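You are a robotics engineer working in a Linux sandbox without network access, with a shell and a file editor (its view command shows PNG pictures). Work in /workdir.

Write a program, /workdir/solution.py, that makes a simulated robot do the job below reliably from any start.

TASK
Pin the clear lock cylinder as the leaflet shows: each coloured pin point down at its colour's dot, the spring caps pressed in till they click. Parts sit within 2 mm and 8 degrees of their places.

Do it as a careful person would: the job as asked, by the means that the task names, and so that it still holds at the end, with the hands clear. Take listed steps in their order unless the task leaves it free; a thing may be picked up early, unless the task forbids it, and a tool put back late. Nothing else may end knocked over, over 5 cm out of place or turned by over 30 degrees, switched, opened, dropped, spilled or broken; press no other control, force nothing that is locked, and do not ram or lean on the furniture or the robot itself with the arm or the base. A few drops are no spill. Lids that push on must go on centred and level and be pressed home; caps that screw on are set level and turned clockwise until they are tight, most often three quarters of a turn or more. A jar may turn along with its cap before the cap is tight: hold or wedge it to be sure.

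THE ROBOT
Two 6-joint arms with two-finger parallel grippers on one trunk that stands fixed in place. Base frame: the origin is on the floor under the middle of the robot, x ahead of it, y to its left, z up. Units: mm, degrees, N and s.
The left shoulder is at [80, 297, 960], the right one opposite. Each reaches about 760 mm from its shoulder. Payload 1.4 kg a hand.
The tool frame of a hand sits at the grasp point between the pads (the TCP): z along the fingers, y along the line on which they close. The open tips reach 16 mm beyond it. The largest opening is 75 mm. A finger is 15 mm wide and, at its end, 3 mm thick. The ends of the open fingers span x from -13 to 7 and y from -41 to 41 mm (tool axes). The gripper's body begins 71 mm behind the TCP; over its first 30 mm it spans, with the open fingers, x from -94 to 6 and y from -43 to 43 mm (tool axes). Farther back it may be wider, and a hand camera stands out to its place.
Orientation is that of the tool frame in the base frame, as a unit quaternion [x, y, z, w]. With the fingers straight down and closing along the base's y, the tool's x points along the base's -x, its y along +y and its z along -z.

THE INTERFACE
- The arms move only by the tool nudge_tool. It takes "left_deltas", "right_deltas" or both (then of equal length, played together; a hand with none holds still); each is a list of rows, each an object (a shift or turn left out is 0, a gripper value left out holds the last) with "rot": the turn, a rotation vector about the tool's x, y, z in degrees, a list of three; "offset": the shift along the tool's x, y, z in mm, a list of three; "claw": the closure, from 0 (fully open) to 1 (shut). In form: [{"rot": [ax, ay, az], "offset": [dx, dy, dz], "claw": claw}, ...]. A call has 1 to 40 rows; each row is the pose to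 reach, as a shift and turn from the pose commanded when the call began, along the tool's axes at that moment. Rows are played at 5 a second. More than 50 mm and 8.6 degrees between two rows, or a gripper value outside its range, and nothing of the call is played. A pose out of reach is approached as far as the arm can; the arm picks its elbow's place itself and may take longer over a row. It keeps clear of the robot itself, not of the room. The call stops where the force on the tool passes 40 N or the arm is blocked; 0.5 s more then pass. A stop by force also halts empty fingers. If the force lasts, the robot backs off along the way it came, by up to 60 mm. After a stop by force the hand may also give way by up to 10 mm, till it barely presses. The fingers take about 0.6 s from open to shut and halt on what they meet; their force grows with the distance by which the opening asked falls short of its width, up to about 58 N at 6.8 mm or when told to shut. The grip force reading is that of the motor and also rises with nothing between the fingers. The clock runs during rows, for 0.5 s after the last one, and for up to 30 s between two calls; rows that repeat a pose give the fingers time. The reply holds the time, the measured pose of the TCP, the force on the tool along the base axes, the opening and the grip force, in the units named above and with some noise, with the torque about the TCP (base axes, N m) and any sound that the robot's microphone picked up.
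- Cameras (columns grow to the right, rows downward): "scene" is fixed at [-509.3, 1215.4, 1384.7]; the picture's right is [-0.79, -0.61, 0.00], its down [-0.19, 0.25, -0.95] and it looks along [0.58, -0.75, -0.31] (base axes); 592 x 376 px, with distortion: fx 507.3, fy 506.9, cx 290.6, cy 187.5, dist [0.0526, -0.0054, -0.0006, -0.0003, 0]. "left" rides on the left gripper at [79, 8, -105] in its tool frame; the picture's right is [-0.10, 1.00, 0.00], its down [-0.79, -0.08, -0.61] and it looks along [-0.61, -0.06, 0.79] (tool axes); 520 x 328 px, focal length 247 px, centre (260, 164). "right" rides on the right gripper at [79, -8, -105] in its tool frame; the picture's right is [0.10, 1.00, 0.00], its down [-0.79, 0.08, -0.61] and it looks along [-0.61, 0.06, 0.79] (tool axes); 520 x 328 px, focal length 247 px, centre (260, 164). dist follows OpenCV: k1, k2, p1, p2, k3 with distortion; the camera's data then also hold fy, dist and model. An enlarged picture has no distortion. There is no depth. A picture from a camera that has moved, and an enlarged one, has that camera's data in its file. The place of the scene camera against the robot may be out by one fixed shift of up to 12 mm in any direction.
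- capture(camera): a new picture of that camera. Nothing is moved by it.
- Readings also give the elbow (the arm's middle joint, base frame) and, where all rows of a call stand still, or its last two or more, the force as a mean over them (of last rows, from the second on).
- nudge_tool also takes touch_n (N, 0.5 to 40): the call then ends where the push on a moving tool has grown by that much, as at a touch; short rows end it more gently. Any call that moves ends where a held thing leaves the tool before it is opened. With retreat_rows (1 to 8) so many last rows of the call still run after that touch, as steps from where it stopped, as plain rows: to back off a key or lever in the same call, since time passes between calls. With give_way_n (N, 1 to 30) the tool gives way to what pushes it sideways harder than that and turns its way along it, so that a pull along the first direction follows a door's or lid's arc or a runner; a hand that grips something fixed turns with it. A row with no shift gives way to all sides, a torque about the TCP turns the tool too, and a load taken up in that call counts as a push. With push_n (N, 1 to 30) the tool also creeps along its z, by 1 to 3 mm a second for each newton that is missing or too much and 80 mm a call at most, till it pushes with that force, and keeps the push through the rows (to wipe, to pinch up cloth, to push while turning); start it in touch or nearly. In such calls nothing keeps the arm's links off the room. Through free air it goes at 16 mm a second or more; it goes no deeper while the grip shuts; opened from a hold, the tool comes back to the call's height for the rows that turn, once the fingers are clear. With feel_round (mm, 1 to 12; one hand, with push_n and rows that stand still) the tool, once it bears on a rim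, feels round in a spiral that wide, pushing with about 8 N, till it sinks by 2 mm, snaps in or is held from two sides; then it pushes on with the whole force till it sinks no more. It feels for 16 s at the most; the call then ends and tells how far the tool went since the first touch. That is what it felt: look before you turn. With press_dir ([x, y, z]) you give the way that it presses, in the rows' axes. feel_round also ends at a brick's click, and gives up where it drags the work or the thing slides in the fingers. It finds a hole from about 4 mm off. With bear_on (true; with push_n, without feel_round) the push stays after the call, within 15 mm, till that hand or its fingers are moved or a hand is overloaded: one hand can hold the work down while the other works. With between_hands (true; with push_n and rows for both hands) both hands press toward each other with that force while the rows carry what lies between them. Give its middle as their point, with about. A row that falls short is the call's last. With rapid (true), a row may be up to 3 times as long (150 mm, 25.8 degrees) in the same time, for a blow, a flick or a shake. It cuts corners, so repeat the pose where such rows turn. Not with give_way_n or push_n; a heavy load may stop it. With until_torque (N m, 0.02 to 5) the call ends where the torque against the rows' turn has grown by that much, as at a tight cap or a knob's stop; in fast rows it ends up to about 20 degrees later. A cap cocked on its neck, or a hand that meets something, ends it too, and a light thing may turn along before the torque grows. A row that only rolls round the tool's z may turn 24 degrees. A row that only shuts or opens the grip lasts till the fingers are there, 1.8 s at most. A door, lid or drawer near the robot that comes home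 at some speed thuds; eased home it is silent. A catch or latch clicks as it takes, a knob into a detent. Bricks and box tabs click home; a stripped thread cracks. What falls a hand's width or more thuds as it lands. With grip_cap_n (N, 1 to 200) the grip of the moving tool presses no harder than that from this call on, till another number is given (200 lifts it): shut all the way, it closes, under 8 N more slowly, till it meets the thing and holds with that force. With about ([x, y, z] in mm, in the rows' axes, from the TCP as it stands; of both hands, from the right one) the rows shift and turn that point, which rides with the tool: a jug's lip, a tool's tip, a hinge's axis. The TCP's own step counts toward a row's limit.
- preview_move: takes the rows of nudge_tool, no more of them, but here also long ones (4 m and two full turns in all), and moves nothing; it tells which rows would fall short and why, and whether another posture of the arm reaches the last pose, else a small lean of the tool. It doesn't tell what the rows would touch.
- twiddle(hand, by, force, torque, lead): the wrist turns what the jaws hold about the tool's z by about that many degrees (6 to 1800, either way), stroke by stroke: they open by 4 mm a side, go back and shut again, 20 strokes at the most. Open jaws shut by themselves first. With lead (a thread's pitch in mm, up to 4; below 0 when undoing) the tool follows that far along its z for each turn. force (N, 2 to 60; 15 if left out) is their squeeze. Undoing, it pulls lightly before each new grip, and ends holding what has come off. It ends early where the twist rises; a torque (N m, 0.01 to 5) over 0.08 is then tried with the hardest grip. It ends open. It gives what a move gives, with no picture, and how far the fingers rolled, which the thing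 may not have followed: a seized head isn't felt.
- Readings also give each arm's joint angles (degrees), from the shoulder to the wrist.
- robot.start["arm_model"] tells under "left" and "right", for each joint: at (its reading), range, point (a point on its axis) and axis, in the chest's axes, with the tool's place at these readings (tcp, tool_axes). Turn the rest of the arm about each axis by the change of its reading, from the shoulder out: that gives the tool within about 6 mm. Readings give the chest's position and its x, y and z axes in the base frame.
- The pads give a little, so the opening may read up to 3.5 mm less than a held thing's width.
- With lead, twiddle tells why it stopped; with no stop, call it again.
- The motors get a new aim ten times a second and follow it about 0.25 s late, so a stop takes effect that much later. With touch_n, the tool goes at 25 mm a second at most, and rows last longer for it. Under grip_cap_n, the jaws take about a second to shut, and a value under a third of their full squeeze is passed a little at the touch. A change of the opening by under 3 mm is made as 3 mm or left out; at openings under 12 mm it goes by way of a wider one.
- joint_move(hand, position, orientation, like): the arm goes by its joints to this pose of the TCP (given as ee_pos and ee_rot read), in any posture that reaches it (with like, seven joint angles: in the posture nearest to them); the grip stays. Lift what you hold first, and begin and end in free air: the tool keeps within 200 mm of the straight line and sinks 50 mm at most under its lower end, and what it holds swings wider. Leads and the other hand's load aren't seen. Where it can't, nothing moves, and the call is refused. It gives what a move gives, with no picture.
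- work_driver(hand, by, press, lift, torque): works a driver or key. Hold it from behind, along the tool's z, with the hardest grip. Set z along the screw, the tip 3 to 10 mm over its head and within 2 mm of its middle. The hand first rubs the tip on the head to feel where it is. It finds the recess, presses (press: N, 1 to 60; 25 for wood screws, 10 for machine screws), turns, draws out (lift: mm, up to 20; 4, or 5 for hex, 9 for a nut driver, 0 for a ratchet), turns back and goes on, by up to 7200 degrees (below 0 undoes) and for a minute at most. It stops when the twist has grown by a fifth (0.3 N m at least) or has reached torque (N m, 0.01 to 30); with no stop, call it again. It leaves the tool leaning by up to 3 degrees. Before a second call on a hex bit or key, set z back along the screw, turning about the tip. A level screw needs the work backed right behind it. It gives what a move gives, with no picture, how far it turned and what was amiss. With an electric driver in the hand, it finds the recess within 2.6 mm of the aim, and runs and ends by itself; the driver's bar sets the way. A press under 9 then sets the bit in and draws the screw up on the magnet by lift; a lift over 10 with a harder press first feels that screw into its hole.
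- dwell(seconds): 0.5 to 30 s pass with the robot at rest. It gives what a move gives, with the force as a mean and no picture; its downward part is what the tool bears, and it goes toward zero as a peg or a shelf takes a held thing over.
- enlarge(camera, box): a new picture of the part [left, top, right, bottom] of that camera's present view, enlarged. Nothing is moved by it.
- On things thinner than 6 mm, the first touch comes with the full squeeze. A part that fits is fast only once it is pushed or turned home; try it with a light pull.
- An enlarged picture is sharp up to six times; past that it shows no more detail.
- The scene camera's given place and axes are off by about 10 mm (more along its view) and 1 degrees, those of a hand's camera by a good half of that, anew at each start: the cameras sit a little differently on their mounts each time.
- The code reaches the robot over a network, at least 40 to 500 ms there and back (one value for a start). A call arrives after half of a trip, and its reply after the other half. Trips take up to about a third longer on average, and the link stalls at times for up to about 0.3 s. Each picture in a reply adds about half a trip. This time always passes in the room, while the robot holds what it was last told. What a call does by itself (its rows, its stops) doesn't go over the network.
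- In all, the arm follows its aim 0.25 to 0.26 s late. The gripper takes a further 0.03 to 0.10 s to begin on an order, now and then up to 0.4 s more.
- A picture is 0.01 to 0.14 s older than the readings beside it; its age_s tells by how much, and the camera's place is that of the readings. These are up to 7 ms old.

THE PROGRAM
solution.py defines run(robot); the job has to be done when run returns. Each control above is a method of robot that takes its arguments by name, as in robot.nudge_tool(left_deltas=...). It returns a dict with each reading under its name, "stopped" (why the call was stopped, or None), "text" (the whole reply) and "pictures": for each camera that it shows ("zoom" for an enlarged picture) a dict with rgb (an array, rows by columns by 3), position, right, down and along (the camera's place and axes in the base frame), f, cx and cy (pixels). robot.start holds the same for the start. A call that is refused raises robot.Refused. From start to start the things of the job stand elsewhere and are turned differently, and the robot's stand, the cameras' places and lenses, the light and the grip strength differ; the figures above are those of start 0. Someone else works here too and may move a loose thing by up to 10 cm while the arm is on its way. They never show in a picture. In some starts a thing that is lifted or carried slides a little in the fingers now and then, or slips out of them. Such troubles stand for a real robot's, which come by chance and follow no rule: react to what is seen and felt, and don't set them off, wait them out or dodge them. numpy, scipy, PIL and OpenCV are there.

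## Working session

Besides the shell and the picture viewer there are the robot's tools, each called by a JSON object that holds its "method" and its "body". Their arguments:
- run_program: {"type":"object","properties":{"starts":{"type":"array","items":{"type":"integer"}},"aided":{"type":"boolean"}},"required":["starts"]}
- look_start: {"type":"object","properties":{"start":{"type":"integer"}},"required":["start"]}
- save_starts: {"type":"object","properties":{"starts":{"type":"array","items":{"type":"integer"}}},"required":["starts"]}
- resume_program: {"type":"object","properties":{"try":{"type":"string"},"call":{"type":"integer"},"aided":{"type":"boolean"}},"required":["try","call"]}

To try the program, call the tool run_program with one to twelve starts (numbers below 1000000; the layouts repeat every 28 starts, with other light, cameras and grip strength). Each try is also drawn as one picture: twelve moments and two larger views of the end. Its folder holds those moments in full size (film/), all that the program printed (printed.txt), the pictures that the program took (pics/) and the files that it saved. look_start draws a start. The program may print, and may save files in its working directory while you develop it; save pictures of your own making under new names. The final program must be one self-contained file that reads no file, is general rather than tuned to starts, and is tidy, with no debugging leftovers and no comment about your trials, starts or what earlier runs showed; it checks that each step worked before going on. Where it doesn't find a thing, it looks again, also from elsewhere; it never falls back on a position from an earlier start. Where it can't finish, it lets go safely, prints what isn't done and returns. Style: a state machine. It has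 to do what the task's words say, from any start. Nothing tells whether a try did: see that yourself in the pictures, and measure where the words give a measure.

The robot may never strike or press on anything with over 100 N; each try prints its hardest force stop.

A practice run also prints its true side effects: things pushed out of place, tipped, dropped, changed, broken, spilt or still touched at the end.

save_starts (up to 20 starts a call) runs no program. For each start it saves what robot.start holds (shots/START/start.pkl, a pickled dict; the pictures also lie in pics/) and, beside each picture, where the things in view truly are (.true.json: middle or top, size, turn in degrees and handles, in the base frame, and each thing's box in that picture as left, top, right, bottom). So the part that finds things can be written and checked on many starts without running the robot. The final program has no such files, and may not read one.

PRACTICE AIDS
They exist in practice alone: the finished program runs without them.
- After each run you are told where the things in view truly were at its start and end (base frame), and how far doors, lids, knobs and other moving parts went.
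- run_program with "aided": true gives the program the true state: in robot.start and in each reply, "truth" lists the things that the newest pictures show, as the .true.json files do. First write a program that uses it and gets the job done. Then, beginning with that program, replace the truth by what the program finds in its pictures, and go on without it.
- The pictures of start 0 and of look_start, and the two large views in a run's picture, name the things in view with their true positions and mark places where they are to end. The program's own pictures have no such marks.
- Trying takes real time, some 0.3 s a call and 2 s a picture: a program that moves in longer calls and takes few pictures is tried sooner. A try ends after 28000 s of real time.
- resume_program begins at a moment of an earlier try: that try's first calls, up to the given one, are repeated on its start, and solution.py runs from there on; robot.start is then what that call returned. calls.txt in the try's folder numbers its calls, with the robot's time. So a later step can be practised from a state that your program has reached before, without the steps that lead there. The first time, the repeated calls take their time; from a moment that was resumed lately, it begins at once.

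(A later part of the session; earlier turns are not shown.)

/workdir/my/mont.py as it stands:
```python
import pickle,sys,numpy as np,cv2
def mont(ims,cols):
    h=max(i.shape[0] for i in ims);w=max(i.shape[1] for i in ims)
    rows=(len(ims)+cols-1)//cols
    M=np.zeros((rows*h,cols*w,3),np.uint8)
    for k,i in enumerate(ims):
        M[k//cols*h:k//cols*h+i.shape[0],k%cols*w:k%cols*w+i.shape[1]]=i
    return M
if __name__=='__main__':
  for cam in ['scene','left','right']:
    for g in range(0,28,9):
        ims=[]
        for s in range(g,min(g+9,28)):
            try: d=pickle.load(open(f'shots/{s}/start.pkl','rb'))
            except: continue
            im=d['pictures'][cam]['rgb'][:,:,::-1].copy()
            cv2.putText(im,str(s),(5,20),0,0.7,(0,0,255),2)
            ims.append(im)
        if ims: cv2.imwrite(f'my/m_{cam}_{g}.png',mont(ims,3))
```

```bash
cd /workdir; export OMP_NUM_THREADS=1 OPENBLAS_NUM_THREADS=1; ls runs | tail -40 | tr '\n' ' '; ls runs/02[0-4]*/ | head -150 | tr '\n' ' '; cat runs/020_start20/out.txt | cut -c1-200 | head -70; cat my/fw.py
```

```text
016_start20 017_start20 018_start20 019_start20 020_start20 021_start20 022_start20 023_start20 024_start0 024_start1 024_start11 024_start6 025_start0 025_start1 025_start10 025_start11 025_start2 025_start3 025_start4 025_start5 025_start6 025_start7 025_start8 025_start9 026_start12 026_start13 026_start14 026_start15 026_start16 026_start17 026_start18 026_start19 026_start20 026_start21 026_start22 026_start23 027_start24 027_start25 027_start26 027_start27 runs/020_start20/: calls.txt d_144_side.jpg d_148_pre.jpg d_158_blue.jpg d_166_at.jpg d_170_at.jpg d_173_out.jpg d_176_pre.jpg d_186_red.jpg d_192_at.jpg d_196_at.jpg d_199_out.jpg d_202_pre.jpg d_211_driver.jpg d_219_at.jpg d_225_at.jpg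 film film.png log.pk out.txt pics printed.txt solution.py  runs/021_start20/: calls.txt film film.png log.pk out.txt pics printed.txt solution.py views.pk  runs/022_start20/: calls.txt ck_drv.pkl d_140_pre.jpg d_153_driver.jpg d_293_driver.jpg film film.png log.pk out.txt pics printed.txt solution.py views.pk  runs/023_start20/: calls.txt ck_cap.pkl ck_ly.pkl ck_ly2.pkl d_144_side.jpg d_147_pre.jpg d_156_green.jpg d_164_at.jpg d_167_out.jpg d_171_pre.jpg d_183_driver.jpg d_189_at.jpg d_192_out.jpg d_196_pre.jpg d_205_cap.jpg d_213_at.jpg d_216_out.jpg d_217_cap.jpg d_230_pressed.jpg d_233_cap.jpg d_237_pre.jpg d_247_purple.jpg d_255_at.jpg d_258_out.jpg d_261_pre.jpg d_269_driver.jpg d_275_at.jpg d_278_out.jpg film film.png log.pk out.txt pics printed.txt solution.py views.pk  runs/024_start0/: calls.txt ck_sur.pkl film film.png log.pk out.txt pics printed.txt solution.py views.pk  runs/024_start1/: calls.txt ck_sur.pkl film film.png log.pk out.txt pics printed.txt solution.py views.pk  runs/024_start11/: calls.txt ck_sur.pkl film film.png log.pk out.txt pics printed.txt solution.py views.pk  runs/024_start6/: calls.txt ck_sur.pkl film film.png log.pk out.txt pics printed.txt solution.py views.pk #138 [  -6.53 -101.25   50.21] [ 0.55  1.   -0.75  0.6  -0.1   0.52]
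#139 [ -6.39 -99.83  50.41] [ 2.79  0.42 -0.29 -1.86  5.74  1.54] [-4.0, -8.1, 0.4]
#143 0.68
#144 0.68 0.57 [ -5.06 103.98  59.  ] [ 0.01 -0.07  0.  ] 0.71 [-4.73 98.66 58.8 ] [ 0.17 -0.09 -0.08]
#144 PLAN blue left 1.39 0.8 [-18.82  38.53 110.89 -15.45  -0.08   3.26] [-31.18  51.03  60.45  22.27   1.53   1.51] 14.0
#148 pre 0.8 0.99 [ 0.4  -0.23  0.26]
#152 miss [ 0.07 -0.89  0.86 -0.47 -0.17 -0.49]
#153 gripped tip [-60.14 239.56  10.95] [ 0.24 -0.08] lag [-0.11  0.45 -0.52  0.48  0.16 -0.44] [-0.9, 0.3, 1.0] 10.5
#157 loc 0.49 [ 0.43 -1.09  1.48 -0.1  -0.19 -0.03]
#158 measure blue 0.49 0.78 shift [-1.17 -0.41  0.42] [ 0.24 -0.03  0.  ] tip [ -6.02  88.75 142.65] [ 0.15 -0.5 ]
#165 trimmed tip [ -6.26  85.61 128.83] [ 0.5 -0.7] lag [-0.21  0.52 -0.98  0.18 -0.11  0.18] [-0.7, 0.1, -0.2] 10.5
#167 touch tip [ -5.87  85.24 126.71] [ 0.22 -0.42] lag [ 0.18 -1.28  1.04 -1.36 -0.61 -0.59] [2.7, -2.4, 1.1] 10.5
#168 stir tip [ -8.06  86.56 120.23] [ 0.69 -0.08] lag [-0.01 -0.1  -0.29  1.33 -0.14 -0.34] [0.3, 0.0, -0.8] 10.5
#169 sunk tip [ -6.07  87.17 113.13] [ 0.35 -0.16] lag [-0.11  1.16  0.01 -0.54  0.4  -0.17] [-2.9, 1.2, 3.8] 10.5
#173 PLAN red left 10.99 4.0 [ -3.28  29.7  135.72 -31.09  -3.9    7.33] [-33.    54.05  55.21  24.33   2.8    0.24] 8.42
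#176 pre 0.76 0.79 [ 0.67 -0.26  0.05]
#180 miss [-0.15 -0.7  -0.44 -0.06  0.35  0.03]
#181 gripped tip [-123.19  370.11    0.25] [-0.1  -0.05] lag [-0.32  0.4   0.07 -0.35  0.25  0.05] [0.0, 0.1, 0.4] 10.2
#185 loc 0.54 [ 0.19 -0.21  0.3  -0.06  0.04 -0.01]
#186 measure red 0.54 0.78 shift [-1.45 -0.38  0.52] [0.01 0.25 0.  ] tip [ -6.81  69.28 143.34] [ 0.4  -0.43]
#191 trimmed tip [ -4.4   67.16 131.56] [ 0.2 -0.4] lag [-0.08  0.47 -0.5   0.02  0.11  0.25] [-0.1, 0.6, 0.1] 10.5
#193 touch tip [ -5.89  66.62 127.77] [-0.   -0.19] lag [ 0.16 -0.97  0.61 -0.93 -0.38  0.18] [5.9, -3.3, 1.4] 10.5
#194 stir tip [ -9.17  68.19 121.65] [ 0.43 -0.39] lag [-0.03  0.33 -0.71  1.46 -0.2  -0.01] [2.4, -1.5, 0.4] 10.5
#195 sunk tip [ -7.42  68.54 119.31] [ 0.29 -0.3 ] lag [ 0.27  1.47 -1.17 -0.43  0.42 -0.43] [-5.3, 2.8, 0.7] 10.5
#199 PLAN driver left 9.95 1.8 [-13.86  43.6  107.91 -22.46  -3.79   6.24] [-31.16  47.2   70.92  10.47   1.73   1.44] 7.55
#202 pre 0.75 0.87 [-0.07 -0.    0.32]
#205 miss [-0.31 -0.05  0.48  0.33  0.39  0.26]
#206 gripped tip [-22.1  265.73  11.04] [-0.07  0.02] lag [-0.19  0.46 -0.   -0.42  0.32  0.13] [0.2, 0.3, 0.8] 10.5
#210 loc 0.65 [-0.25 -0.23 -0.16  0.07  0.02 -0.05]
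#211 measure driver 0.65 0.95 shift [-0.35 -0.31 -0.22] [0.08 0.08 0.  ] tip [ -7.48  85.55 141.74] [ 0.13 -0.37]
#218 trimmed tip [ -5.47  85.53 129.81] [-0.05 -0.3 ] lag [ 0.07  0.56 -0.89 -0.04  0.15 -0.19] [-1.4, 0.7, -0.2] 10.5
#220 touch tip [ -5.52  85.43 127.75] [-0.03 -0.2 ] lag [ 0.27  1.39  0.46 -0.85 -0.64  0.23] [-2.4, 0.8, 4.9] 10.5
#221 stir tip [ -5.97  84.97 127.01] [-0.01  0.09] lag [ 0.17  2.32  0.61  1.2  -0.13  0.1 ] [-4.0, 2.8, 5.7] 10.5
#222 stir tip [ -6.11  84.88 126.83] [0.07 0.19] lag [0.1  2.32 0.59 1.21 0.17 0.02] [-4.5, 2.7, 5.3] 10.5
#223 stir tip [ -6.03  84.88 126.83] [0.06 0.19] lag [0.1  2.31 0.6  1.22 0.18 0.02] [-3.8, 0.5, 6.8] 10.5
#224 sunk tip [ -5.42  85.42 126.15] [-0.14  0.34] lag [-0.14  1.92  0.1  -0.49  0.88 -0.38] [-4.5, 3.3, 4.5] 10.5
Traceback (most recent call last):
  File "solution.py", line 1268, in run
    try: main(R)
         ~~~~^^^
  File "solution.py", line 1420, in run
    small(arms,[p for p in parts if p.kind==kind][0],parts,k)
    ~~~~~^^^^^^^^^^^^^^^^^^^^^^^^^^^^^^^^^^^^^^^^^^^^^^^^^^^^
  File "solution.py", line 1401, in small
    if inhand(a).tip[2]>LOCK_TOP-4: raise Trouble('not in')
                                    ^^^^^^^^^^^^^^^^^^^^^^^
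<run_path>.Trouble: not in
calls 225 real 141 cpu 5
exec(open('/workdir/my/lib.py').read())
cv2.setNumThreads(1)
S=np.mgrid[-240:150:3,-200:460:3,20:21].reshape(3,-1).T.astype(float)
SC=np.mgrid[-200:120:6,-520:-80:6,20:21].reshape(3,-1).T.astype(float)
for k in map(int,sys.argv[1:]):
    V,T=survey(k);t0=time.time();se=Search(V)
    F=select(se.stowed()+se.core(SC)+se.small(list(TINTS),S),dict(core=1,key=1,cap=6,driver=6,**{c:1 for c in PIN_LENGTH}),[])
    out=[];W=[]
    for s,p in F:
        p,sh=refit(p,V,1)
        W.append((s,p.kind,p.frame))
        d=[norm(p.middle-t['at']) for t in T];i=int(np.argmin(d))
        tag=('' if not p.small and d[i]<6 or d[i]<1.5 and T[i]['kind']==p.kind and abs(T[i]['tilt']-angle(p.axis,EZ))<4 else '[%s d%.1f t%d/%d]'%(T[i]['kind'],d[i],angle(p.axis,EZ),T[i]['tilt']) if d[i]<10 else '?(%d,%d,%d t%d)'%(*p.middle,angle(p.axis,EZ)))
        if s>.3 and sh>.5 and (tag=='' or p.kind=='cap' and tag[0]=='?'): continue
        out.append('%s%s%d%s%s'%(p.kind[:2],'_' if p.axis[2]<.9 else '',100*s,np.round(sh,2),tag))
    print(k,len(F),'%.0fs'%(time.time()-t0),' '.join(out),flush=True)
    pickle.dump(W,open('/workdir/sur/w%d.pkl'%k,'wb'))
```

```bash
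cd /workdir; cat my/m.py; cat runs/023_start20/out.txt | cut -c1-170 | head -70; python3 my/m.py 3 runs/023_start20/d_{144_side,167_out,192_out,216_out,217_cap,233_cap,258_out,278_out,230_pressed}.jpg
```

```text
import sys,cv2,glob
sys.path.insert(0,'/workdir/my')
from mont import mont
# m.py out cols scale files...
out,cols,sc=sys.argv[1],int(sys.argv[2]),float(sys.argv[3])
ims=[]
for f in sys.argv[4:]:
    im=cv2.imread(f)
    if sc!=1: im=cv2.resize(im,None,fx=sc,fy=sc,interpolation=cv2.INTER_AREA if sc<1 else cv2.INTER_CUBIC)
    cv2.putText(im,f.split('/')[-1][:-4],(3,13),0,0.45,(0,0,255),1)
    ims.append(im)
cv2.imwrite('/workdir/my/'+out+'.png',mont(ims,cols))
#138 [  -6.51 -101.35   49.95] [ 0.57  0.92 -0.64  0.5  -0.16  0.57]
#139 [ -6.41 -99.73  50.5 ] [ 2.82  0.55 -0.53 -1.64  5.62  1.51] [-4.2, -8.1, 0.3]
#143 0.82
#144 0.82 0.56 [ -5.1  104.32  58.56] [ 0.01 -0.21  0.  ] 0.7 [-4.8  99.04 58.35] [ 0.15 -0.34 -0.12]
#144 PLAN green right 6.75 0.6 [46.06 44.5  96.14 -2.   -3.4   2.9 ] [28.38 51.39 57.12 30.18  1.33 -3.16] 10.34
#147 pre 0.78 0.8 [ 0.67  0.13 -0.04]
#150 miss [ 0.33  0.56  0.78  0.7  -0.11  0.18]
#151 gripped tip [-155.62  172.93   11.86] [-0.25 -0.06] lag [-0.12  0.55 -0.1  -0.6  -0.13 -0.18] [-1.7, -1.0, -0.8] 10.5
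#155 loc 0.92 [-0.03 -0.56  0.77 -0.02 -0.04 -0.03]
#156 measure green 0.92 0.65 shift [-0.97  0.32 -0.45] [-0.49  0.41  0.  ] tip [ -5.5   85.83 144.02] [0.33 0.65]
#162 -1 [-1.3  0.2  2.2] [-1.6 -0.1 -5. ] [-2.7  0.2 -8.9]
#163 sunk tip [ -5.84  83.38 118.38] [0.05 0.18] lag [-0.07 -1.17  0.17 -0.34 -0.18 -0.46] [2.8, 2.2, 0.0] 10.5
#167 PLAN driver left 9.95 1.8 [-13.85  43.81 107.61 -22.33  -3.94   6.39] [-31.21  47.14  70.96  10.64   1.62   1.53] 7.55
#171 pre 0.79 0.84 [-0.24  0.14  0.3 ]
#177 miss [-0.97  0.3   0.17  0.22  0.56 -0.06]
#178 gripped tip [-22.48 266.43  11.09] [ 0.14 -0.08] lag [-0.03  0.52  0.13  0.51 -0.09  0.3 ] [-1.9, -0.4, 1.2] 10.5
#182 loc 0.89 [-0.53  0.27 -0.21  0.06  0.06 -0.02]
#183 measure driver 0.89 0.98 shift [ 0.27 -0.15  0.43] [ 0.07 -0.22  0.  ] tip [ -5.46  85.6  143.75] [-0.05  0.06]
#187 -1 [-1.3  0.4  1.9] [-1.  -0.2 -4.7] [-1.3 -0.1 -8.2]
#188 sunk tip [ -6.09  85.64 122.71] [ 0.12 -0.16] lag [ 0.12 -1.21  0.59 -0.71 -0.62 -0.05] [2.1, -0.9, -0.3] 10.5
#192 PLAN cap right 6.63 5.8 [ 34.66  36.44 106.39  -3.87  -2.8    1.94] [28.01 50.77 55.2  32.76  1.41 -3.22] 14.0
#196 pre 0.85 0.84 [ 0.09 -0.02 -0.26]
#199 miss [-0.49 -0.29 -0.5   0.66 -0.48 -0.13]
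#200 gripped tip [-121.7    75.78   12.49] [-0.16  0.18] lag [ 0.13  0.43 -0.29  0.26 -0.25 -0.27] [-1.2, -1.6, 0.0] 14.3
#204 loc 0.92 [ 0.08 -0.34  1.38  0.01 -0.12 -0.1 ]
#205 measure cap 0.92 0.56 shift [-1.46  0.57  0.15] [ 0.02  0.16 -0.  ] tip [ -7.32  84.24 142.42] [0.68 0.4 ]
#211 -1 [-0.1 -0.2  3.8] [-1.6 -0.1 -2.7] [ -4.2  -0.8 -10.1]
#212 sunk tip [ -7.66  83.8  114.13] [ 0.51 -0.04] lag [ 0.19 -1.14  0.18 -0.59  0.26  0.11] [4.0, 1.5, -0.6] 14.3
#216 CKPT cap
#216 tilt 35 [28.31 57.9  41.31 44.56  0.31 -1.94]
#217 cap 0.82 [ -5.09  84.89 105.54]
#222 3 [0.4  2.31 2.68] [ 0.12  1.28  0.73  1.94 -0.1   0.01] [-5.4, -2.0, 0.2]
#223 6 [1.02 2.46 3.08] [-0.17  2.36  1.77  3.57  0.06  0.05] [1.4, 0.5, 4.4]
#224 10 [1.04 2.92 3.29] [-0.08  4.05  2.7   5.89 -0.07 -0.05] [1.2, 0.1, 7.9]
#225 heard: snap
#225 14 [0.91 3.43 2.19] [-0.07  5.54  3.91  8.   -0.11  0.01] [0.6, 0.5, 12.5]
#226 18 [0.35 3.17 0.86] [-0.09  7.28  4.58 10.26 -0.1   0.04] [0.9, 0.9, 18.3]
#227 22 [0.23 3.26 0.28] [-0.02  9.12  5.13 12.68 -0.14  0.09] [-1.6, 0.0, 20.8]
#228 26 [ 0.57  3.52 -0.18] [-0.07 11.04  5.54 15.25 -0.14  0.07] [1.3, -0.1, 25.4]
#229 30 [ 0.56  4.1  -4.19] [-0.01 11.97  7.09 17.03 -0.18  0.15] [-2.2, -1.6, 26.4]
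#233 cap 0.78 [ -5.15  84.89 104.45]
#233 PLAN purple left 2.78 1.8 [-23.42  40.22 110.21 -21.31  -4.27   6.53] [-27.21  54.23  55.22  24.18 -23.88  24.77] 14.0
#237 pre 0.79 0.99 [ 0.24 -0.23  0.13]
#241 miss [-0.31  0.18  0.95  0.33  0.2  -0.14]
#242 gripped tip [-59.64 184.96  10.94] [-0.16 -0.09] lag [-0.05  0.44  0.16 -0.61  0.03 -0.41] [-0.3, -0.5, 0.1] 10.5
#246 loc 0.87 [ 0.43  0.15  3.05 -0.16 -0.26  0.01]
#247 measure purple 0.87 0.84 shift [ 0.26 -0.25 -0.33] [ 0.03  4.02 -0.  ] tip [ -6.66  66.63 144.88] [ 1.99 -3.59]
#253 -1 [-1.2  0.2  1.7] [-2.  -0.6 -4.2] [-1.4 -0.2 -4.5] [-0.9 -0.4 -4.8]
#254 sunk tip [ -5.67  66.67 115.05] [-0.04  0.14] lag [ 0.25  0.95  0.51 -0.33 -0.19 -0.51] [0.2, -1.3, 1.1] 10.5
#258 CKPT ly
#258 PLAN driver left 12.75 4.2 [-19.12  48.74  96.45 -15.87  -7.5    9.37] [-25.69  59.82  45.23  33.03 -31.73  34.41] 9.55
#261 pre 0.8 0.6 [-0.06 -0.05  0.14]
#263 miss [-0.07 -0.15  0.33  0.3  -0.07  0.3 ]
#264 gripped tip [ -6.89 200.01  11.24] [-0.08 -0.03] lag [-0.15  0.58 -0.52 -0.04 -0.41  0.2 ] [-2.5, 0.4, 0.3] 10.2
#268 loc 0.84 [ 0.35  0.39  0.73  0.01 -0.06  0.08]
#269 measure driver 0.84 0.98 shift [-0.19 -0.22  0.44] [-0.65 -0.06 -0.  ] tip [ -7.85  68.49 141.61] [ 1.4  -0.23]
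#273 -1 [-1.5 -0.2  1.9] [-1.4  0.7 -7.9]
#274 sunk tip [ -5.87  66.77 122.62] [0.17 0.03] lag [-0.22 -1.56  1.27 -1.15 -0.34 -0.25] [3.0, -1.2, 0.0] 10.2
#278 CKPT ly2
Traceback (most recent call last):
  File "solution.py", line 1291, in run
    try: main(R)
         ~~~~^^^
  File "solution.py", line 1488, in run
    a=small(arms,[p for p in parts if p.kind=='cap' and p.axis[2]<.5][0],parts,1)
  File "solution.py", line 1412, in small
    pls=[p for p in [best_plan(a,part,site,rods) for a in arms] if p];pl=min(pls,key=lambda p:p.cost);a=pl.arm;o=a.other
                                                                         ~~~^^^^^^^^^^^^^^^^^^^^^^^^^
ValueError: min() iterable argument is empty
calls 278 real 225 cpu 11Traceback (most recent call last):
  File "/workdir/my/m.py", line 5, in <module>
    out,cols,sc=sys.argv[1],int(sys.argv[2]),float(sys.argv[3])
                            ~~~^^^^^^^^^^^^^
ValueError: invalid literal for int() with base 10: 'runs/023_start20/d_144_side.jpg'
```

```bash
cd /workdir; python3 my/m.py a 3 0.8 runs/023_start20/d_{144_side,167_out,192_out,216_out,217_cap,233_cap,258_out,278_out,230_pressed}.jpg
```

```text
(no output)
```

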